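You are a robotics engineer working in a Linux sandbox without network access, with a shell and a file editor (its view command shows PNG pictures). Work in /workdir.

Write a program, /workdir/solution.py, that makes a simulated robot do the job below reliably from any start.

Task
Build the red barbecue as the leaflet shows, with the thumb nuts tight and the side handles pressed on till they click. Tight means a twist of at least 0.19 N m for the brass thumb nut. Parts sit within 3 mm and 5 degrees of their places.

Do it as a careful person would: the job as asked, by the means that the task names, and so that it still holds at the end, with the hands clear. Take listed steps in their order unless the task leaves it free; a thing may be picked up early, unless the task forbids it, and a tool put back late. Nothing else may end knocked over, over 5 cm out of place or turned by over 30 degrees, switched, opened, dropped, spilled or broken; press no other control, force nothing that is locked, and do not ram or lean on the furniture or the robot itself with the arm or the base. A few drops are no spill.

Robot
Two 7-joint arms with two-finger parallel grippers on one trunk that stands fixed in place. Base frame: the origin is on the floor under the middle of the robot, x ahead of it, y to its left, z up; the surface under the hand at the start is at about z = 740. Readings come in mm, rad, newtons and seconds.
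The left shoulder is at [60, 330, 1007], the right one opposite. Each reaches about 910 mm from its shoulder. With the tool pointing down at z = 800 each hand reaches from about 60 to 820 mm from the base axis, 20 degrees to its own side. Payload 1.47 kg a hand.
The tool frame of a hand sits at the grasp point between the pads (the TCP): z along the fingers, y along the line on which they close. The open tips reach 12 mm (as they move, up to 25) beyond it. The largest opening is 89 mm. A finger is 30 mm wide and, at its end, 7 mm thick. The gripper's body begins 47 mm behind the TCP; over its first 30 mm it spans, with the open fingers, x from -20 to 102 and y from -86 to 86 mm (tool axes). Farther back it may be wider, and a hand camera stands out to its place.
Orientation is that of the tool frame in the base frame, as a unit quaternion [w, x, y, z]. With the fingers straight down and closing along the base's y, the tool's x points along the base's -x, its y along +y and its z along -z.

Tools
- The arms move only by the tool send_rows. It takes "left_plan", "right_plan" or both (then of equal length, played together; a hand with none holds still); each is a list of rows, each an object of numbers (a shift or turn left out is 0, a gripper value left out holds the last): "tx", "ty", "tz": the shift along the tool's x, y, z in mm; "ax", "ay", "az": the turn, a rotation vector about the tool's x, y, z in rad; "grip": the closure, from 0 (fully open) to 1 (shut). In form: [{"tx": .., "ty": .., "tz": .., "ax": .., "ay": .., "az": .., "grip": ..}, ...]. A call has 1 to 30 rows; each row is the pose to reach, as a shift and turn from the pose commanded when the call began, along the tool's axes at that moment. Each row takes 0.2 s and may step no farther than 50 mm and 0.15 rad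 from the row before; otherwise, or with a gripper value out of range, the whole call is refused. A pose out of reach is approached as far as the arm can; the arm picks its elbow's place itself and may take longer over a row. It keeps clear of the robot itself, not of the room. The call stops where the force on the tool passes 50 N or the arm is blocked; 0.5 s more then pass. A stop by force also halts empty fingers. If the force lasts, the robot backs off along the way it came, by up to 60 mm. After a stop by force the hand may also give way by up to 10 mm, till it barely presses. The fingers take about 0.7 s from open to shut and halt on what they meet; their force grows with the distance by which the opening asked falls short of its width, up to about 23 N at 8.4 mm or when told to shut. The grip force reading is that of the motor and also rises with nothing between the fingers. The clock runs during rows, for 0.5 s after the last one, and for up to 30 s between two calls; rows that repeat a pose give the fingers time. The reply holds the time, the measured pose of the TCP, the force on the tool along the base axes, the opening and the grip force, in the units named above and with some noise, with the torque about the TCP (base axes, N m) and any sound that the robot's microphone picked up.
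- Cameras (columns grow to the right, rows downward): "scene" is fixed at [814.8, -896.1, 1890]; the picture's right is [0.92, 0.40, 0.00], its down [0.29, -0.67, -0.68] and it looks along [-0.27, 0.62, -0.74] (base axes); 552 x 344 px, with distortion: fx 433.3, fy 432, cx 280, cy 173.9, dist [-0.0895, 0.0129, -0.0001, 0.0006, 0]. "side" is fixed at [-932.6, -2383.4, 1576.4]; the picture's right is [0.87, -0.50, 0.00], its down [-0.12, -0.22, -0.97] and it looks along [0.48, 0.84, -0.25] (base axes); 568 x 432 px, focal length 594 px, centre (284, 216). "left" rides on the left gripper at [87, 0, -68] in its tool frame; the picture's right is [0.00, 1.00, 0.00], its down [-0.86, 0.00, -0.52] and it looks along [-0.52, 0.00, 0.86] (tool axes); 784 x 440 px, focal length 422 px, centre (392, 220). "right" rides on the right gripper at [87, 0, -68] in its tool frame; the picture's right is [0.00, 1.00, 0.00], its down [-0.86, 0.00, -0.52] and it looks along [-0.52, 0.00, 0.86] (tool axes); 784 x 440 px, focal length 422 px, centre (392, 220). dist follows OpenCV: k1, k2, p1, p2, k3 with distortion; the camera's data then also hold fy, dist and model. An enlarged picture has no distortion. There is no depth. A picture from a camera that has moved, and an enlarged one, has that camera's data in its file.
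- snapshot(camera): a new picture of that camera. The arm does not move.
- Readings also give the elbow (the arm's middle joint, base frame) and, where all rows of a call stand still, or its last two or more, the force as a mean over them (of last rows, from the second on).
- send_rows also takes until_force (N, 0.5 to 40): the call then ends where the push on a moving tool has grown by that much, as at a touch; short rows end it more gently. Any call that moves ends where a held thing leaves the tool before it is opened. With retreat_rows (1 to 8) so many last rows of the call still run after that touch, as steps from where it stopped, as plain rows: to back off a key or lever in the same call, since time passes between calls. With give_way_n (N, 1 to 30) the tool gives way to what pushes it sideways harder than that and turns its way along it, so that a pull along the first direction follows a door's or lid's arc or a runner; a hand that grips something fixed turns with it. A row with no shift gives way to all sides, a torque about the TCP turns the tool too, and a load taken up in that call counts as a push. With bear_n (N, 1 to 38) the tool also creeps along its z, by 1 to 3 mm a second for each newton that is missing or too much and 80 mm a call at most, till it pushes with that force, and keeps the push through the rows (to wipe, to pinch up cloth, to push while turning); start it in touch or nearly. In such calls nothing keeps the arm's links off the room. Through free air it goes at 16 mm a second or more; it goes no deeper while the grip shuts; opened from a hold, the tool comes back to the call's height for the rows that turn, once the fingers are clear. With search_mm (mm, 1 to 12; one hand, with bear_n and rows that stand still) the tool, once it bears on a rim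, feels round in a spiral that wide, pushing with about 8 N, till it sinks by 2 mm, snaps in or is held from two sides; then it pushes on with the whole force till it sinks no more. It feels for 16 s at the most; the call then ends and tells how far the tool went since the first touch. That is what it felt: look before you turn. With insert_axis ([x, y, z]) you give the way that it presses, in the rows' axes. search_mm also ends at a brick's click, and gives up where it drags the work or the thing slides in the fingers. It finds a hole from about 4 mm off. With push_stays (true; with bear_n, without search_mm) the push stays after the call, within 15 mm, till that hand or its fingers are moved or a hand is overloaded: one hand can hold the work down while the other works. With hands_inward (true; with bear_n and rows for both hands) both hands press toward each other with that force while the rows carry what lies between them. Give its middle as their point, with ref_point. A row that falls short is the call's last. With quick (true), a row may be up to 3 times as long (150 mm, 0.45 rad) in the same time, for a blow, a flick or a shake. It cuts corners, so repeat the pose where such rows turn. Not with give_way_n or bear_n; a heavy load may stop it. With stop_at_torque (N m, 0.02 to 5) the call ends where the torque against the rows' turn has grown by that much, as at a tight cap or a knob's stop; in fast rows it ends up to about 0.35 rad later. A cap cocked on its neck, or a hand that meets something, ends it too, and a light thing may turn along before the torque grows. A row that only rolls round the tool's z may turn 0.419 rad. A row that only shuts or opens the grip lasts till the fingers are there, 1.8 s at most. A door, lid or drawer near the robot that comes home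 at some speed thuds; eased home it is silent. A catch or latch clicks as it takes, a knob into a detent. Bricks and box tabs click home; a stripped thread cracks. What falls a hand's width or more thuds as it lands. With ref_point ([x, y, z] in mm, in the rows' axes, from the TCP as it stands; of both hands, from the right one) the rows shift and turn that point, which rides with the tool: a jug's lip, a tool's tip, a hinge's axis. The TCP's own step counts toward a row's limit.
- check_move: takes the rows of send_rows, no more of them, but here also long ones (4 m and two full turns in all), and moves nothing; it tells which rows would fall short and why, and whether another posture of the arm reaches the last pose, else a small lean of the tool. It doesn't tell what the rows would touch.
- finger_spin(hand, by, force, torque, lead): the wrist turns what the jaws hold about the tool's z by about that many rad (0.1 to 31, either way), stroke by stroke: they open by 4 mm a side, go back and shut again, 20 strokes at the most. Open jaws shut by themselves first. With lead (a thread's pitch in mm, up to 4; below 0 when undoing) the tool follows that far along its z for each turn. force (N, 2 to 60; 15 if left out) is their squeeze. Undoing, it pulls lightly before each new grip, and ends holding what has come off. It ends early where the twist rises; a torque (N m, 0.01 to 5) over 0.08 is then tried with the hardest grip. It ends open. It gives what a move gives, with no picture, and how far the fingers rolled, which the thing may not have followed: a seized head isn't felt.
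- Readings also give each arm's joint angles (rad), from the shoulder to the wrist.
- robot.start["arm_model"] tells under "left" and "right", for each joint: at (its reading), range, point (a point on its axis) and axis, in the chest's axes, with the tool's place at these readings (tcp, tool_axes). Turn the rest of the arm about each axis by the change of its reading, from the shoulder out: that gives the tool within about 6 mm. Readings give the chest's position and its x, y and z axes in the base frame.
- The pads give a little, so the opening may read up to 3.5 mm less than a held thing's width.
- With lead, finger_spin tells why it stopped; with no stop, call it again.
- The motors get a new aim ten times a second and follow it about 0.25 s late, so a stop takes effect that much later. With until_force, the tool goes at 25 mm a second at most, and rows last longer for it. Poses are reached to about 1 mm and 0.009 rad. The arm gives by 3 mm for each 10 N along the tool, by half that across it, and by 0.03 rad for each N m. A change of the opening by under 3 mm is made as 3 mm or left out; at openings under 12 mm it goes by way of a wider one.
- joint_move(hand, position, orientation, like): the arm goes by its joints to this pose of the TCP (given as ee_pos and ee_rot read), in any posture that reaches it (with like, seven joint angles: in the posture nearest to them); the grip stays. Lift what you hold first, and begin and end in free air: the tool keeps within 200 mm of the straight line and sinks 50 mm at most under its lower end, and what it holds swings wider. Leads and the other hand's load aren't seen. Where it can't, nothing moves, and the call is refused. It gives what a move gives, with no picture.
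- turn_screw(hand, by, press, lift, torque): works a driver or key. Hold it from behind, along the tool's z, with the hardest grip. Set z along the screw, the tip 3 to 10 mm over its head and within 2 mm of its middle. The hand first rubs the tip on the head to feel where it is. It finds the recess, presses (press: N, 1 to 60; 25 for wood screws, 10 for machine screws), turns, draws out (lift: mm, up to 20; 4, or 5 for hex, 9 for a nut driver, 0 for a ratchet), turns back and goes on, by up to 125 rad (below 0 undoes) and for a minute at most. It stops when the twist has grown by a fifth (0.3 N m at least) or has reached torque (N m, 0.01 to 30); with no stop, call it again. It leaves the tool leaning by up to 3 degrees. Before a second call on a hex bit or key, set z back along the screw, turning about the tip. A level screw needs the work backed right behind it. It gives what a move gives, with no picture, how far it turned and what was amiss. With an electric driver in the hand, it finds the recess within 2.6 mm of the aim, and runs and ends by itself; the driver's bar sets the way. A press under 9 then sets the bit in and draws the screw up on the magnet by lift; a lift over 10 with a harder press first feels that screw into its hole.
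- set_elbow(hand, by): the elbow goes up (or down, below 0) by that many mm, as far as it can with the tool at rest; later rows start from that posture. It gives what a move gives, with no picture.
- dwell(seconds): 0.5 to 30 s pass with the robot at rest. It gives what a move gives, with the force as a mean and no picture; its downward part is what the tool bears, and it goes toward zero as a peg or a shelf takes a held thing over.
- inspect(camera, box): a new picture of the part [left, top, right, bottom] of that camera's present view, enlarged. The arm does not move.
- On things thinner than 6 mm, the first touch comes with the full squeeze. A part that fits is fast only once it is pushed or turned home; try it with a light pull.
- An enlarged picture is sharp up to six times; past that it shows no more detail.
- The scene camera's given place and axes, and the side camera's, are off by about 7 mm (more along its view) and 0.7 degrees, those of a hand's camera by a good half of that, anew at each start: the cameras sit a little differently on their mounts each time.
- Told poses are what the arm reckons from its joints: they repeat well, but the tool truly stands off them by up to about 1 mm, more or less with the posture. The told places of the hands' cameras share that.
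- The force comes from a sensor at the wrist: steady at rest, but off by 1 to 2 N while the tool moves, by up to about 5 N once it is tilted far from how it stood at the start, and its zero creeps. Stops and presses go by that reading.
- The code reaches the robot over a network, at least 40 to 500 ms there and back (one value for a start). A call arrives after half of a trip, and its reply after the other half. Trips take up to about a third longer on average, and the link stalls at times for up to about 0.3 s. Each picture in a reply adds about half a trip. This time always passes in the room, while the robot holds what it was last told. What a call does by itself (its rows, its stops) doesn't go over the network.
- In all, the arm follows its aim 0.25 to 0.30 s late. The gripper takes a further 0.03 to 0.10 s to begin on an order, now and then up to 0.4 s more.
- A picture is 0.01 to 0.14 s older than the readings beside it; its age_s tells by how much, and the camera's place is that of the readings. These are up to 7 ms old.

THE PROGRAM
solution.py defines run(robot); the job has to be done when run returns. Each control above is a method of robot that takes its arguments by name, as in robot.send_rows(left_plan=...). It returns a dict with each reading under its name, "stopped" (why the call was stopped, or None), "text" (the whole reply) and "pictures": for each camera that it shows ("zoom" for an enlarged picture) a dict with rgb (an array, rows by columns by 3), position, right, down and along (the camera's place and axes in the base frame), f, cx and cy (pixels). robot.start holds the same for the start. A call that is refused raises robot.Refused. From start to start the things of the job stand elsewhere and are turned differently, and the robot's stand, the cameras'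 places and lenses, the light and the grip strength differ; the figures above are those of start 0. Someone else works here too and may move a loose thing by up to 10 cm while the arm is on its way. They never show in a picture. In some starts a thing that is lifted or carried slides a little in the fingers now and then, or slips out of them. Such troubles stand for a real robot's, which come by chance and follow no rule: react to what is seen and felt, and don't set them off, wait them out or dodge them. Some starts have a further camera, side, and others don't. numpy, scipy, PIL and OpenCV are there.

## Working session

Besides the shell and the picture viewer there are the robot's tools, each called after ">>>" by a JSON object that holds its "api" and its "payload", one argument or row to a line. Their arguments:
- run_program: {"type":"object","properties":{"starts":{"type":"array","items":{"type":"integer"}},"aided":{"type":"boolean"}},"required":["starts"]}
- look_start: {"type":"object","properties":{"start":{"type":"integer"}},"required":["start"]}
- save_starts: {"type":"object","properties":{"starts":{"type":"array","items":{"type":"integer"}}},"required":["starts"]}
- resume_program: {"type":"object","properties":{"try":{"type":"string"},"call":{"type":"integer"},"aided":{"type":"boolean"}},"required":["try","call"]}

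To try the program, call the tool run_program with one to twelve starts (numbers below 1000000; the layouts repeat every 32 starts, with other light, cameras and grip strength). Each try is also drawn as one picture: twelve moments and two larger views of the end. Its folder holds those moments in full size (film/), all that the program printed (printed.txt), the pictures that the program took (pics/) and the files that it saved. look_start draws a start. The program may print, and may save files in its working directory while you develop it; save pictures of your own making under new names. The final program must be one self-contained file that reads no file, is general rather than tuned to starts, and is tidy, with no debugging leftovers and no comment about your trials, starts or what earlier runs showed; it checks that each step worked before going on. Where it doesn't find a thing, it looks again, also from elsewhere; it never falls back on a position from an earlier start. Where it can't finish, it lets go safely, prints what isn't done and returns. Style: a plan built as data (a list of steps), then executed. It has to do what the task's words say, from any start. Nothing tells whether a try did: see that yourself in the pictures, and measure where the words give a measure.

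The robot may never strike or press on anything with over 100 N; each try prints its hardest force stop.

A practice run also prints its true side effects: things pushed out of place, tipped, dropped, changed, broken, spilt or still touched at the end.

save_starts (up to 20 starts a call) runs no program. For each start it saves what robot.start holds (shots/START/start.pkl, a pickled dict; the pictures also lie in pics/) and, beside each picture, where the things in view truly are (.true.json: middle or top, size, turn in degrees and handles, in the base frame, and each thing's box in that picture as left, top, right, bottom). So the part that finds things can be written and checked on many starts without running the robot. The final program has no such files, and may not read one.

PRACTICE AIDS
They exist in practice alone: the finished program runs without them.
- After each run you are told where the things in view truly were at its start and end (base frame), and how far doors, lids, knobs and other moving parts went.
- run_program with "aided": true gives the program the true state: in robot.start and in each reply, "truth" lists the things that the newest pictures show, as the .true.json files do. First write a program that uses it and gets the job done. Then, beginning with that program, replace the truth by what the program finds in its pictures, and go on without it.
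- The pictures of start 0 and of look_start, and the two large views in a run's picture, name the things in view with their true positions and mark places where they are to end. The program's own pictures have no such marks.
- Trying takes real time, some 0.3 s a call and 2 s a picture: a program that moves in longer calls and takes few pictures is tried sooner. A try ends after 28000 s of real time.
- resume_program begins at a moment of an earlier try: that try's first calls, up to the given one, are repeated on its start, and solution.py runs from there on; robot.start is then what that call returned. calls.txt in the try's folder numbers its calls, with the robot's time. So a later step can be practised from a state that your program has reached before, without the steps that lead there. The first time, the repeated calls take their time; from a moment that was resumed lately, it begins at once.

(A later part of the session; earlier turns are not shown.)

```bash
cd /workdir && cat src/80_fitter.py
```

```text
# ---------------------------------------------------------------------------------------------
# Taking and setting parts
# ---------------------------------------------------------------------------------------------

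TOLERANCE = 2.8


def misfit(part, seat, standoff=0.0):
    """How far the part is from its seat, or from the stretch of this length above it; a turn counts too."""
    seat = nearest_alike(part, seat)
    ends = np.array([part.model.low, part.model.high]) * (part.kind.turns > 0, 0, 0)
    shifts = carry(part.pose, ends) - carry(seat, ends)
    shifts[:, 2] = (shifts[:, 2] - shifts[:, 2].clip(0, standoff)) * min(1, 12 / part.kind.lead)
    return max(np.linalg.norm(shifts, axis=1).max(), 35 * apart(part.pose, seat)[1])


def hover_height(part, place):
    """How high over its seat a part is clear of the firebox."""
    return max(TABLE_Z + FIREBOX.high[2] + 20 - place[2, 3], part.kind.lead + 20)


class Handler(Planner):
    """Moves parts."""

    def __init__(self, robot):
        super().__init__(robot)
        self.part = None        # the part that is being worked on
        self.source = None      # where a part was last taken from
        self.lookout = None     # the watching hand's pose, what it has to see, and its view before the part came

    def load(self, hand):
        """The part in the hand, with its pose brought up to date."""
        part, in_hand = self.held[hand]
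        part.pose = self.tool(hand) @ in_hand
        return part

    def tool_for(self, hand, place, height=0.0):
        """The tool pose that has the part in the hand so high over this place."""
        return raised(place, height) @ inverse(self.held[hand][1])

    def go(self, hand, *waypoints, **options):
        stop = self.move(hand, *waypoints, **options)
        if stop:
            raise Trouble(f"the {hand} hand was stopped: {stop}")

    def over(self, part, tool, height):
        """The tool pose, drawn back until the fingertips are so high over the part."""
        tips = carry(tool, gripper_model(round(part.kind.width), False).corners)
        return pose(self.way_up(tool, True) * (part.probes()[:, 2].max() - tips[:, 2].min() + height)) @ tool

    def measure(self, part, views, doubt, frame):
        """Finds where exactly a part is."""
        seen = locate(part, views, self.things(part), *doubt, frame)
        if not seen.convinces():
            raise Trouble(f"the {part.kind.name} isn't where it should be")
        part.pose = seen.pose

    def hover(self, hand, part, hold, opening):
        """Goes to above a hold on a resting part and measures the part; the hold counts as a miss for now."""
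        self.misses.append((hand, part.pose @ hold))
        self.grip(hand, opening)
        self.travel(hand, self.over(part, part.pose @ hold, 30 + 0.5 * max(part.radius() - 60, 0)))
        self.measure(part, [self.snap(hand)], LYING, pose(part.middle()))
        self.misses[-1] = (hand, part.pose @ hold)

    def take(self, way):
        hand, part, kind = way.hand, way.part, way.part.kind
        part.pose = way.start
        self.hover(hand, part, way.hold, kind.width + PLAY + 4)
        tool, self.source = part.pose @ way.hold, part.pose
        if self.gap(part, tool, kind.width + PLAY + 4) < 1:
            self.grip(hand, kind.width + PLAY)
        self.go(hand, self.over(part, tool, 10))
        if self.move(hand, tool, step=4.0, until_force=6):
            if apart(self.tool(hand), tool)[0] > 3:
                raise Trouble(f"the fingers met something on their way round the {kind.name}")
            self.go(hand, raised(self.aim[hand], 1.5))
        self.grip(hand, 0)
        if not self.grips(hand, kind):
            raise Trouble(f"the fingers didn't close on the {kind.name}")
        self.held[hand] = (part, inverse(self.aim[hand]) @ part.pose)
        if not self.lift(hand):
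            raise Trouble(f"the {kind.name} doesn't come up")
        self.misses.pop()

    def lift(self, hand):
        """Lifts the part in the hand, or lets go of it if it is held back; tells whether it came up."""
        kind, way = self.load(hand).kind, self.way_up(self.aim[hand], False)
        height = max(kind.lead + 5, 20 + 15 * np.linalg.norm(way[:2]))
        stop = self.move(hand, pose(height * way) @ self.aim[hand], step=5.0, until_force=18 if kind is GRATE else 10)
        if stop and stop != "out of reach" and self.grips(hand, kind):
            self.let_go(hand)
        return hand in self.held and self.grips(hand, kind)

    def hand_over(self, way):
        """Has one hand pick a part up as it lies, and the other take it from there."""
        giver, hand, part = way.first.hand, way.hand, way.part
        self.take(way.first)
        self.travel(giver, self.tool_for(giver, way.first.end))
        self.grip(hand, part.kind.width + 2 * PLAY)
        tool = self.load(giver).pose @ way.hold
        if not any(all(self.follow(hand, goal) for goal in (*detour, tool @ STAND_BACK)) for detour in ((), (HOME[hand],))):
            raise Trouble(f"the {hand} arm has no clear way to the other")
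        self.go(hand, tool @ flat(0, 0, -45))
        seen = locate(part, [self.snap(hand)], [], *PASSED, part.pose @ pose(part.model.middle))
        if not (seen.convinces() and self.grips(giver, part.kind)):
            self.go(hand, tool @ STAND_BACK)
            raise Trouble(f"the {part.kind.name} isn't held out as it should be")
        self.held[giver], tool = (part, inverse(self.tool(giver)) @ seen.pose), seen.pose @ way.hold
        if not self.move(hand, tool @ flat(0, 0, -30), tool, step=4.0, until_force=6):
            self.grip(hand, 0)
        passed = self.grips(hand, part.kind)
        if passed:
            self.held[hand] = (part, inverse(self.aim[hand]) @ seen.pose)
            self.let_go(giver)
        self.go(giver if passed else hand, self.aim[giver if passed else hand] @ STAND_BACK, step=20.0)
        if not passed:
            raise Trouble(f"the fingers didn't close on the {part.kind.name}")

    def grips(self, hand, kind):
        return -4.5 < self.opening(hand) - kind.width < 2

    def let_go(self, hand):
        part = self.load(hand)
        self.grip(hand, part.kind.width + PLAY)
        del self.held[hand]

    def rise_from(self, hand, part):
        stop = self.move(hand, self.over(part, self.aim[hand], 30), step=10.0)
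        if stop and stop != "out of reach":
            raise Trouble(f"the {hand} hand was stopped: {stop}")

    def touch_top(self, hand, part, press):
        """Sets the shut fingertips on a part's top."""
        self.hover(hand, part, press @ flat(0, 0, -40), 0)
        tool = part.pose @ press
        self.misses[-1] = (hand, tool)
        self.go(hand, tool @ flat(0, 0, -40), raised(tool, 10), step=5.0, until_force=8)
        if not self.move(hand, raised(tool, -14), step=1.2, until_force=4):
            raise Trouble(f"the fingertips didn't meet the {part.kind.name}")

    def leave_top(self, hand):
        clear = raised(self.aim[hand], 14)
        self.go(hand, clear, clear @ flat(0, 0, -30), step=10.0)

    def drag(self, way):
        """Slides a part over the table."""
        self.touch_top(way.hand, way.part, way.hold)
        pressing, slide = raised(self.aim[way.hand], -3.5), way.end @ inverse(way.start)
        self.go(way.hand, pressing, slide @ pressing, step=6.0)
        self.leave_top(way.hand)
        way.part.pose = slide @ way.part.pose

    def put_down(self, hand, place):
        """Sets the part in the hand on the table."""
        part = self.held[hand][0]
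        self.travel(hand, self.tool_for(hand, place, 30))
        if not self.move(hand, self.tool_for(hand, place, -40), step=2.5, until_force=4):
            raise Trouble(f"the {part.kind.name} didn't come to rest on the table")
        self.let_go(hand)
        self.rise_from(hand, part)
        part.pose, part.rough = on_table(part, part.pose), tilt_of(part.pose) > 0.1

    def post_lookout(self, way):
        """Takes the other hand to where its camera will tell most about the part at the end of the way."""
        hand, other, tool = way.hand, OTHER[way.hand], way.end @ way.hold
        part, blockers = way.part.at(way.end), self.things(way.part)
        gripper = Thing(gripper_model(round(way.part.kind.width), True), tool)
        frame, hover = pose(part.middle()), hover_height(way.part, way.end)
        lever = np.array([1, 1, 1, part.radius(), part.radius(), part.radius() * (way.part.kind.turns > 0) + 1e-3])

        def knowledge(sight):
            points, tangents = visible_edges(part, sight, blockers, 60)
            motion = sight.motion(points, tangents, frame)[2] / sight.scale(points) / lever if len(points) else np.zeros((1, 6))
            return motion.T @ motion

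        fingers = Thing(gripper_model(round(way.part.kind.width), False), tool)
        known = knowledge(Sight(tool @ CAMERA_IN_TOOL, [fingers])) + 0.1 * np.eye(6)

        def fault(sight):
            seen = knowledge(Sight(sight.camera, [sight.grippers[0], gripper]))
            doubt = np.sqrt(np.diag(np.linalg.inv(known + seen))[:6 if way.part.kind.turns else 5].sum())
            return 3 * doubt + np.linalg.norm(sight.camera[:3, 3] - frame[:3, 3]) / 500

        self.lookout = None
        for aside in (0, 120 * SIDE[other]):
            stance, _ = self.viewpoint(other, part.middle() + (0, aside, hover / 3), (300 + part.radius() / 2, 480), fault,
                                       other_poses=[tool, raised(tool, hover), raised(tool, hover + 50)])
            if stance is not None:
                self.travel(other, stance)
                zone = surroundings(np.vstack([part.probes(), part.probes() + UP * hover]), 40)
                self.lookout = (stance, zone, self.snap(other, zone))
                return

    def watch(self, hand):
        """Pictures of the work at the firebox, from this hand and from the lookout."""
        views = [self.snap(hand)]
        if self.lookout and self.follow(OTHER[hand], self.lookout[0]):
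            views.append(self.snap(OTHER[hand], self.lookout[1]))
        if not self.register(views, True):
            raise Trouble("the firebox isn't where it was")
        for view in views[1:]:
            view.before = self.lookout[2]
        return views

    def measure_load(self, hand, doubt):
        part = self.load(hand)
        if not self.grips(hand, part.kind):
            raise Trouble(f"the {part.kind.name} isn't in the fingers any more")
        self.measure(part, self.watch(hand), doubt, self.tool(hand) @ flat(0, 0, 15))
        self.held[hand] = (part, inverse(self.tool(hand)) @ part.pose)

    def height_over(self, hand, place):
        return (self.load(hand).middle() - self.load(hand).at(place).middle())[2]

    def push(self, hand, force, rows, **options):
        """Bears straight down with this force."""
        self.send(hand, [self.aim[hand]] * rows, bear_n=force, insert_axis=(-self.aim[hand][2, :3]).tolist(), **options)

    def present(self, hand, place):
        """Holds the part over a place and measures it there, a second time if it has slid so that it has to be turned."""
        part, height = self.load(hand), hover_height(self.load(hand), place)
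        for _ in range(2):
            self.travel(hand, self.tool_for(hand, place, height))
            self.measure_load(hand, IN_HAND)
            if best_posture(hand, self.tool_for(hand, place, height))[0] is not None:
                return
            place = self.stance(hand, part, place, inverse(self.held[hand][1]))[1]
            if place is None:
                return

    def seat(self, hand, seat, standoff):
        """Lines the part in the hand up by sight, and lowers it to no more than the standoff over a seat in the firebox."""
        part = self.load(hand)
        self.misses.append((hand, self.tool_for(hand, self.firebox.pose @ seat)))
        self.present(hand, self.firebox.pose @ seat)
        for attempt in range(4):
            place = nearest_alike(part, self.firebox.pose @ seat)
            if self.gap(part, self.tool_for(hand, place), part.kind.width) < -1.5:
                break
            entry = part.kind.lead + 4
            self.go(hand, self.tool_for(hand, place, max(self.height_over(hand, place), entry)), step=10.0)
            if not self.move(hand, self.tool_for(hand, place, entry), step=5.0, until_force=8):
                self.move(hand, self.tool_for(hand, place, -8), step=1.2, until_force=7)
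            if attempt and standoff + 1.5 < self.height_over(hand, place) < entry:
                self.push(hand, 9.0, 2, search_mm=3)
            self.measure_load(hand, SETTLED)
            if misfit(part, self.firebox.pose @ seat, standoff) < TOLERANCE:
                self.misses.pop()
                return
            self.go(hand, raised(self.aim[hand], max(entry - self.height_over(hand, place), 5)), step=4.0, until_force=18)
        raise Trouble(f"the {part.kind.name} doesn't go into its seat")


# ---------------------------------------------------------------------------------------------
# Fastening parts
# ---------------------------------------------------------------------------------------------

NUT_TORQUE = 0.2
NUT_OPENING = 29.0
STROKE = 0.3                # to either side; with the following, that keeps the fingers clear of brackets and burner
STROKE_TIPS = (-6, 0, 67)   # where the middle of the fingertips is, from the point on the table under the stud
BRISK, SLOW = 5, 12         # the rows that a stroke takes


def stroke(axis, heading, lean, rows):
    """The tool poses of a stroke that turns a nut about this axis on the table."""
    tips = STROKE_TIPS + 15 * np.sin(lean) * UP
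    tool = pointing_down(tips, heading, lean * np.cos(heading)) @ flat(0, 0, -fingertip(NUT.width))
    return [axis @ flat(0, 0, 0, angle) @ tool for angle in np.linspace(STROKE, -STROKE, rows + 1)]


def least_lean(hand, axis):
    """How far the hand has to lean to reach a nut on this axis."""
    for lean in np.arange(7) * 0.05:
        if all(best_posture(hand, tool)[1] < 0.8 for tool in stroke(axis, 0.0, lean, 2)):
            return lean
    return np.inf


class Fastener(Handler):
    """Turns the nuts and presses the handles."""

    def stud_under(self, place):
        return flat(*place[:2, 3], TABLE_Z, yaw_of(self.firebox.pose))

    def turners(self, place):
        """The hands that can best turn a nut at this place."""
        leans = {hand: [least_lean(hand, raised(self.stud_under(place), rise)) for rise in (0, 60)] for hand in HANDS}
        return tuple(hand for hand in HANDS if leans[hand] <= min(leans.values()))

    def start_thread(self, hand):
        """Turns the nut in the hand into its thread, until it holds against a light pull."""
        axis = self.stud_under(self.load(hand).pose)
        pressing = raised(self.aim[hand], -1.2)

        def turned(angle):
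            return axis @ flat(0, 0, 0, angle) @ inverse(axis) @ pressing

        for angle in (0.2, 0.3, 0.3):
            self.go(hand, turned(angle), turned(-angle), step=2.0, turn=0.1)
            if self.move(hand, raised(turned(-angle), 6), step=0.6, until_force=3):
                return
            self.go(hand, raised(turned(angle), 6))
        raise Trouble("the thumb nut doesn't take the thread")

    def stroke_poses(self, hand, axis, rows):
        return stroke(axis, 0.0 if self.aim[hand][:3, 0] @ axis[:3, 0] > 0 else np.pi, least_lean(hand, axis), rows)

    def strokes(self, hand, axis, rows, count, **options):
        """Turns the nut on this axis with so many strokes; tells whether its twist stopped them."""
        forth = self.stroke_poses(hand, axis, rows)
        if not np.allclose(self.aim[hand], forth[0]):
            self.go(hand, forth[0], step=4.0)
        stop = self.send(hand, (forth + forth[::-1]) * count, np.repeat([0, NUT_OPENING] * count, len(forth)), **options)
        if stop:
            self.grip(hand, NUT_OPENING)
        if stop and "torque" not in stop:
            raise Trouble(f"turning the nut was stopped: {stop}")
        return bool(stop)

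    def screw(self, hand, part):
        """Runs the nut between the open fingers down its stud and tightens it."""
        axis = self.stud_under(part.pose)
        for _ in range(60):
            if (self.strokes(hand, axis, BRISK, 2, stop_at_torque=NUT_TORQUE)
                    and self.strokes(hand, axis, SLOW, 1, stop_at_torque=NUT_TORQUE)):
                self.strokes(hand, axis, BRISK, 2)
                self.go(hand, self.stroke_poses(hand, axis, 2)[1])
                part.fastened = True
                return
        raise Trouble("the nut doesn't come tight")

    def reach_round(self, part):
        """Puts the open fingers of a hand round a nut on its stud; tells which hand."""
        axis, hand = self.stud_under(part.pose), self.turners(part.pose)[0]
        tool = stroke(axis, 0.0, least_lean(hand, axis), 2)[1]
        self.travel(hand, self.over(part, tool, 30))
        self.grip(hand, NUT_OPENING)
        self.go(hand, tool, step=4.0, until_force=6)
        return hand

    def click(self, hand, part, forces):
        """Pushes the part down with these forces in turn until it clicks."""
        for force in forces:
            if not part.fastened:
                self.push(hand, force, 6)
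                part.fastened = "snap" in self.heard or "click" in self.heard

    def press(self, part):
        """Presses a part home that rests on its pegs."""
        _, hand, press = min(((cost + self.effort(hand, part, part.pose @ press, 0, MOST_COST), hand, press)
                              for cost, press in presses_of(part.kind) for hand in HANDS), key=lambda choice: choice[0])
        self.touch_top(hand, part, press)
        self.click(hand, part, (20.0, 34.0))
        part.fastened = True
        self.leave_top(hand)
        return hand
```

```bash
cd /workdir && cat src/85_plan.py src/60_survey.py
```

```text
# ---------------------------------------------------------------------------------------------
# The plan
# ---------------------------------------------------------------------------------------------

@dataclass(eq=False)
class Step:
    """A part, its seat in the firebox's frame, and how it is fastened there."""
    name: str
    kind: Kind
    seat: np.ndarray
    fastening: str = None


def row(kind, names, x, ys, z, yaw=0.0, fastening=None):
    return [Step(f"{name} {kind.name}".strip(), kind, flat(x, y, z, yaw), fastening) for name, y in zip(names, ys)]


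THREE = ("left", "middle", "right")
PLAN = [
    *row(BURNER, THREE, STUD_X, BAYS, BURNER_SEAT),
    *row(NUT, THREE, STUD_X, BAYS, BURNER_SEAT + TAB, fastening="screw"),
    *row(CHANNEL, HANDS, 12, (59, -59), 58.8, np.pi / 2),
    *row(TENT, THREE, 0, BAYS, 81),
    *row(GRATE, THREE[::-1], 0, BAYS[::-1], 104.8),
    *row(HANDLE, HANDS, 0, (209, -209), 79, fastening="click"),
    *row(CUP, [""], -102, [-212], 47),
    *row(POST, HANDS, 112, (192, -192), 75),
    *row(RACK, [""], 112, [0], 183, np.pi / 2),
]
MOST_TRIES = 16
STANDOFF = {None: 0.0, "screw": 8.0, "click": 11.0}     # how high over its seat a part rests before it is fastened


class Builder(Fastener):
    """Carries out the plan."""

    def choose_way(self, step, parts):
        """The next way for one of these parts; one that has fallen into the firebox comes first."""
        for self.part in parts:
            if self.part.rough and not self.confirm(self.part):
                raise Trouble(f"the {step.kind.name} isn't where it was")
        goal = self.firebox.pose @ step.seat
        halts = [self.firebox.pose @ later.seat for later in self.open_steps()[1:]
                 if later.kind is step.kind and not later.fastening]
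        fallen = [part for part in parts if self.in_firebox(part)]
        way = self.next_way(fallen or sorted(parts, key=lambda part: -part.middle()[1] * step.seat[1, 3]), goal,
                            self.turners(goal) if step.fastening == "screw" else (), halts)
        self.part = way.part
        return way

    def mount(self, step, way):
        """Moves a part to a seat and fastens it, or else to where that is easier."""
        hand, part, seat = way.hand, way.part, inverse(self.firebox.pose) @ way.end
        if way.dragged:
            self.drag(way)
            return
        if way.first:
            self.hand_over(way)
        if seat[2, 3] > 30:
            self.post_lookout(way)
        if not way.first:
            self.take(way)
        if seat[2, 3] <= 30:
            self.put_down(hand, way.end)
            return
        self.heard, part.fastened = "", False
        self.seat(hand, seat, STANDOFF[step.fastening])
        if step.fastening == "screw":
            self.start_thread(hand)
        if step.fastening == "click":
            self.click(hand, part, (16.0, 26.0))
        self.let_go(hand)
        if step.fastening == "screw":
            self.screw(hand, part)
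        self.rise_from(hand, part)
        if part.fastened or not step.fastening:
            self.check_seated(hand, part, seat)

    def fasten(self, step, part):
        """Fastens a part that is loose in its seat."""
        if step.fastening == "click":
            hand = self.press(part)
        else:
            hand = self.reach_round(part)
            self.screw(hand, part)
            self.rise_from(hand, part)
        self.check_seated(hand, part, step.seat)

    def check_seated(self, hand, part, seat):
        """Looks whether the part sits in the seat: from where the hands are and, in doubt, from all sides."""
        for closely in (False, True):
            part.pose = nearest_alike(part, self.firebox.pose @ seat)
            with contextlib.suppress(Trouble):
                views = self.look_round(part, 3) if closely else self.watch(hand)
                self.measure(part, views, SEATED, part.pose @ pose(part.model.middle))
                if misfit(part, self.firebox.pose @ seat) < TOLERANCE:
                    return
        raise Trouble(f"the {part.kind.name} doesn't sit in its seat")

    def advance(self, step):
        """Does the next thing that the step needs; it is done once a part has been seen fast in its seat."""
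        parts = [part for part in self.parts if part.kind is step.kind and not part.step]
        seated = [part for part in parts if misfit(part, self.firebox.pose @ step.seat, STANDOFF[step.fastening]) < TOLERANCE]
        self.lookout = None
        self.part = (seated or parts or [Part(step.kind.model, self.firebox.pose, step.kind)])[0]
        if not parts:
            raise Trouble(f"no {step.kind.name} is to be seen")
        if not seated:
            self.mount(step, self.choose_way(step, parts))
        elif step.fastening and not self.part.fastened:
            self.fasten(step, self.part)
        else:
            self.part.step, self.misses = step, []

    def open_steps(self):
        return [step for step in PLAN if not any(part.step is step for part in self.parts)]

    def free_hands(self):
        """Puts down what the hands hold, and lifts them clear."""
        for hand, (part, in_hand) in list(self.held.items()):
            if self.grips(hand, part.kind) and self.lift(hand):
                spots = itertools.islice(self.free_spots(part), 20 * (part.kind is not POST))
                places = (self.stance(hand, part, spot, inverse(in_hand))[1] for spot in spots)
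                self.put_down(hand, next((place for place in places if place is not None), self.source))
            elif hand in self.held:
                self.load(hand)
                del self.held[hand]
        for hand in HANDS:
            if self.room(hand, self.aim[hand], self.joints(hand), ROOM) < ROOM or self.aim[hand][2, 3] < TABLE_Z + 150:
                self.grip(hand, self.opening(hand) + PLAY)
                self.move(hand, pose(60 * self.way_up(self.aim[hand], True)) @ self.aim[hand], step=5.0, until_force=18)

    def recover(self):
        self.free_hands()
        self.look_again(self.part)

    def persist(self, action, *arguments):
        """Does something and, after any trouble, gets ready to go on."""
        try:
            action(*arguments)
        except Trouble as trouble:
            print(f"Trying again, because {trouble}.")
            for _ in range(2):
                with contextlib.suppress(Trouble):
                    return self.recover()
            self.recover()

    def build(self):
        try:
            self.survey()
        except Trouble as trouble:
            print(f"Looking round again, because {trouble}.")
            self.survey()
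        tries = collections.Counter()
        while self.open_steps():
            step = self.open_steps()[0]
            tries[step] += 1
            if tries[step] > MOST_TRIES:
                raise Trouble(f"the {step.name} wasn't fitted in {MOST_TRIES} tries")
            self.persist(self.advance, step)

    def withdraw(self):
        with contextlib.suppress(Trouble):
            self.free_hands()
        with contextlib.suppress(Trouble):
            self.go_home()


def run(robot):
    builder = Builder(robot)
    try:
        builder.build()
    except Trouble as trouble:
        print(f"Stopping, because {trouble}.")
    builder.withdraw()
    undone = [step.name for step in builder.open_steps()]
    print(f"Not done: {', '.join(undone)}." if undone else "The barbecue is built.")


# ---------------------------------------------------------------------------------------------
# Knowing where everything is
# ---------------------------------------------------------------------------------------------

def area(centre, half, z, step=30.0):
    """Points on a level rectangle."""
    xs, ys = (np.linspace(middle - size, middle + size, int(2 * size / step) + 2) for middle, size in zip(centre, half))
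    return np.array([(x, y, z) for x in xs for y in ys])


class Surveyor(Bench):
    """Finds the things on the table, and finds them again when they have moved."""

    def look(self, target, distances, fault, hands=HANDS, headings=HEADINGS, zoom_on=None):
        """A picture of the target from where the fault is least."""
        choices = [(hand, *self.viewpoint(hand, target, distances, fault, headings))
                   for hand in hands if hand not in self.held]
        hand, tool, _ = min(choices, key=lambda choice: choice[2])
        if tool is None:
            raise Trouble(f"no hand can look at {target.round()}")
        self.travel(hand, tool)
        return self.snap(hand, zoom_on)

    def look_round(self, part, count):
        """Enlarged pictures of a part from different sides."""
        target, blockers, views = part.middle(), self.things(part), []
        points = part.probes()[::len(part.model.probes) // 60 + 1]
        length = part.pose[:3, :3] @ (part.model.high - part.model.low > 80) * (part.kind is not GRATE)

        def fault(sight):
            ray = unit(sight.camera[:3, 3] - target)
            return (5 * (1 - sight.shows(points, blockers).mean()) + (1 - ray[2]) + 2 * abs(ray @ length)
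                    + 2.5 * repeats(sight, views, target, 0.8))

        for _ in range(count):
            views.append(self.look(target, (270 + part.radius() * 2 / 3,), fault,
                                   zoom_on=surroundings(points, 35 + part.radius() / 4)))
        if self.in_firebox(part):
            self.register(views, False)
        return views

    def cover(self, views, points, enough):
        """Adds pictures to the views until all these points have been seen well enough from above."""
        blockers = [thing for thing in self.things() if thing not in self.parts]

        def worth(sight):
            return sight.shows(points, blockers) * unit(sight.camera[:3, 3] - points)[:, 2] ** 2

        def fault(sight):
            return 6 * (1 - worth(sight) @ focus / focus.sum()) + 3 * repeats(sight, views, target, 0.4)

        hidden = np.any([thing.model.hides(carry(inverse(thing.pose), points), 1e5 * UP, 12) for thing in blockers], 0)
        lack = np.where(hidden, 0, enough - sum(map(worth, views))).clip(0)
        near = np.exp(-(cdist(points, points) / 120) ** 2)
        while (near @ lack ** 2).max() > 0.8:
            worst = np.argmax(near @ lack ** 2)
            target, total = points[worst], lack.sum()
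            focus = lack * (0.3 + near[worst])
            views.append(self.look(target, (400,), fault, ["left" if target[1] > 0 else "right"]))
            lack = (lack - worth(views[-1])).clip(0)
            if lack.sum() > total - 3:
                lack[near[worst] > 0.4] = 0

    def assembly(self):
        """The firebox with the parts that have been fitted, as one thing; and all other things."""
        fitted = [part for part in self.parts if part.step]
        return joined(self.firebox, *fitted), self.things(self.firebox, *fitted)

    def find_firebox(self, spots):
        """Looks for the firebox from above these spots in turn; gives the picture that showed it."""
        for hand, spot in itertools.product(HANDS, spots):
            self.travel(hand, looking_at((*spot, TABLE_Z), 470, 0, -0.1))
            view, guess = self.snap(hand), self.assembly()[0].at(flat(*spot, TABLE_Z))
            poses = scan(guess, [view], [], grid((150, 10), (200, 10), 0, 0, 0, (0.4, 0.05)), 10, count=4)
            found = best_fit(guess, poses, [view], [], (10, 10, 8, 0.01, 0.01, 0.05), (8, 4, 2, 1))
            if found.match > 0.45:
                self.shift_firebox(flat(*found.pose[:2, 3], TABLE_Z, yaw_of(found.pose)))
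                return view
        raise Trouble("the firebox isn't to be seen")

    def register(self, views, anew):
        """Corrects each view's camera by the firebox, which may first be found anew; tells whether any view shows it."""
        (whole, blockers), shown = self.assembly(), False
        for view in views:
            standing = locate(whole, [view], blockers, *STANDING, whole.pose)
            seen = fit(whole.at(standing.pose), [view], blockers, (1, 1, 1, 0.003, 0.003, 0.003), (1.5, 0.8, 0.4), view.camera)
            if seen.match > 0.38 and seen.count > 120:
                if anew and not shown:
                    self.shift_firebox(standing.pose)
                view.camera, shown = self.firebox.pose @ inverse(seen.pose) @ view.camera, True
        return shown

    def look_into_firebox(self, hand, heading):
        points = carry(self.firebox.pose, area((0, 40 * SIDE[hand]), (120, 140), 90))
        target = points.mean(0)

        def fault(sight):
            return 4 * (1 - sight.shows(points, []).mean()) + 3 * (1 - unit(sight.camera[:3, 3] - target)[2])

        return self.look(target, (300, 380), fault, [hand], heading + np.array([-0.4, 0, 0.4]))

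    def calibrate_cameras(self, views):
        """Calibrates the cameras on the firebox; tells whether several views of each agree."""
        calibrate(self.firebox, views, self.mounts, True)
        return min(calibrate(self.firebox, views, self.mounts, False).values()) >= 2

    def find_table_and_leaflet(self, views):
        covers = self.things(self.leaflet)
        poses = scan(self.table, views, covers, grid((120, 4), (120, 4), 0, 0, 0, (0.06, 0.01)), 4, count=4)
        found = best_fit(self.table, poses, views, covers, (5, 5, 0, 0, 0, 0.01), (6, 3, 1.5))
        if not found.convinces():
            raise Trouble("the edges of the table aren't to be seen")
        self.table.pose, self.leaflet.pose = found.pose, found.pose @ flat(160, 0)
        poses = scan(self.leaflet, views, covers, grid((80, 4), (80, 4), 0, 0, 0, (0.12, 0.02)), 4)
        self.leaflet.pose = best_fit(self.leaflet, poses, views, covers, (10, 10, 0, 0, 0, 0.02), (6, 3, 1.5)).pose

    def missing(self, kind):
        return kind.count - sum(part.kind is kind for part in self.parts)

    def places_on_table(self, kind, views):
        """The poses at which the views seem to show missing parts of this kind, as they were laid out."""
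        centre, half = self.table.pose[:3, 3], TABLE.high[:2] + (15, 100)
        if kind is not POST:
            beds = [part for part in self.parts if kind is NUT and part.kind is not NUT and not part.step]
            return find_lying(kind, self.missing(kind), views, self.table, self.things(self.board, *beds), centre, half)
        found = find_board(views, self.things(self.board), centre, half)
        if found.match > 0.42 and not (self.board and apart(self.board.pose, found.pose)[0] < 8):
            self.board = Thing(BOARD, settled(Thing(BOARD, found.pose)))
        posts = [Thing(POST.model, self.board.pose @ hole) for hole in BOARD_HOLES if self.board]
        return [post.pose for post in posts if clearance(post, self.parts, 1.0) > 0][:self.missing(POST)]

    def find_parts(self, views, kinds=KINDS):
        """Adds the parts that are still missing and that the views show on the table."""
        for kind in filter(self.missing, kinds):
            self.parts += [Part(kind.model, place, kind, rough=kind is NUT) for place in self.places_on_table(kind, views)]

    def over_firebox(self, points, margin=0.0):
        return (np.abs(carry(inverse(self.firebox.pose), points)[..., :2]) - margin < (160, 240)).all(-1)

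    def in_firebox(self, part):
        return part.middle()[2] > TABLE_Z + 40 and self.over_firebox(part.middle())

    def shift_firebox(self, new_pose):
        """Sets the firebox's pose; the parts that rest on it go along."""
        loads = [part for part, _ in self.held.values()]
        for part in self.parts:
            if part not in loads and self.in_firebox(part):
                part.pose = new_pose @ inverse(self.firebox.pose) @ part.pose
        self.firebox.pose = new_pose

    def confirm(self, part):
        """Looks closely at a part that may rest in any attitude; it stays known only if it is there."""
        self.parts = [other for other in self.parts if other is not part]
        views, things, centre = self.look_round(part, 2 if part.kind is NUT else 3), self.things(), part.middle()
        if part.kind is NUT:
            spots = brass_spots(views, self.table, self.things(self.board, *self.parts), self.parts, centre, (16, 16, 16), 2)
            seen, distinct = fit_nut(next(spots, centre), views, things), True
        else:
            search = Search(part.kind, views, [self.table, *things], centre[2])
            places = search.places(centre, np.full(3, 25 + part.radius() / 3), 3)
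            seen = fit_any_way_up(part.kind, places + [part.pose], views, things)
            distinct = search.bears_out(seen.pose)
        if distinct and seen.convinces() and seen.match > 0.45:
            part.pose, part.rough = settled(part.at(seen.pose)), False
            self.parts.append(part)
        return part in self.parts

    def review(self, views):
        """Corrects the poses of the loose parts that the views show, and forgets those that have gone."""
        for part in [part for part in self.parts if not part.step]:
            blockers = self.things(part)
            showing = [view for view in views if view.shows(part.probes(), blockers).mean() > 0.6]
            if showing:
                seen = fit(part, showing, blockers, LYING[0], (3, 1.5, 1), pose(part.middle()))
                if seen.convinces():
                    part.pose = settled(part.at(seen.pose))
                else:
                    self.parts.remove(part)

    def guesses(self, part, views, reach):
        """Poses that a missing part may have: on the table, where it was, or in any attitude within reach of that."""
        yield from self.places_on_table(part.kind, views)
        if rests(part, self.things()):
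            yield part.pose
        room = surroundings(carry(self.table.pose, TABLE.corners), 60)
        low, high = np.maximum(part.middle() - reach, room.min(0)), np.minimum(part.middle() + reach, room.max(0))
        centre, half = np.r_[(low + high)[:2] / 2, TABLE_Z + 75], np.r_[(high - low)[:2] / 2, 75]
        if part.kind is NUT:
            spots = brass_spots(views, self.table, self.things(), self.parts, centre, half, 5)
            yield from map(nut_at, itertools.islice(spots, 4))
        else:
            yield from Search(part.kind, views, [self.table, *self.things()], centre[2]).places(centre, half, 3)

    def look_again(self, part):
        """Looks for a part that isn't for sure where it was, ever farther round it, and for other things that have moved."""
        self.parts = [other for other in self.parts if other is not part]
        self.call("send_rows", left_plan=[{"grip": 1.0}], right_plan=[{"grip": 1.0}])
        views, tried = [self.look_into_firebox("left", np.pi / 2)], []
        if not self.register(views, True):
            views = [self.find_firebox([self.firebox.pose[:2, 3]])]
        points = carry(self.table.pose, area((0, 0), TABLE.high[:2] - 10, 10, 40))
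        points[self.over_firebox(points), 2] = TABLE_Z + FIREBOX.high[2] + 15
        for reach, enough in ((220, 2.2), (1500, 1.4), (1500, 2.8)):
            self.cover(views, points[np.linalg.norm((points - part.middle())[:, :2], axis=1) < reach], enough)
            self.review(views)
            for guess in (Part(part.model, place, part.kind) for place in self.guesses(part, views, reach)):
                if all(np.linalg.norm(guess.middle() - spot) > 15 for spot in tried):
                    tried.append(guess.middle())
                    with contextlib.suppress(Trouble):
                        self.confirm(guess)
                if not self.missing(part.kind):
                    break
            self.find_parts(views, [kind for kind in KINDS if kind is not part.kind])
            if not self.missing(part.kind):
                return

    def survey(self):
        """Finds the firebox, calibrates both cameras on it, and finds all the other things."""
        self.call("send_rows", left_plan=[{"grip": 1.0}], right_plan=[{"grip": 1.0}])
        self.go_home()
        views = [self.find_firebox([(560, 90), (520, 230), (560, -60)])]
        self.leaflet = Thing(LEAFLET, self.firebox.pose @ flat(150, 0))
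        self.table = Thing(TABLE, flat(*self.firebox.pose[:2, 3], TABLE_Z))
        self.cover(views, carry(self.table.pose, area((20, 0), TABLE.high[:2] - 20, 10, 40)), 1.0)
        for headings in ((np.pi / 2, -np.pi / 2), (0.0, np.pi), (0.8, -0.8)):
            views += [self.look_into_firebox(hand, heading) for hand in HANDS for heading in headings]
            if self.calibrate_cameras(views):
                break
        else:
            raise Trouble("the cameras could not be calibrated on the firebox")
        self.find_table_and_leaflet(views)
        for enough in (1.4, 2.8, 4.2):
            self.cover(views, carry(self.table.pose, area((0, 0), TABLE.high[:2] - 10, 10, 40)), enough)
            self.find_parts(views)
            if not any(map(self.missing, KINDS)):
                break


def repeats(sight, views, target, angle):
    """By how much the views see the target from less than this angle off the sight."""
    ray = unit(sight.camera[:3, 3] - target)
    return sum(max(0.0, angle - np.linalg.norm(ray - unit(view.camera[:3, 3] - target))) for view in views)


def surroundings(points, margin):
    """The corners of a box round the points."""
    return np.array(list(itertools.product(*zip(points.min(0) - margin, points.max(0) + margin))))
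```

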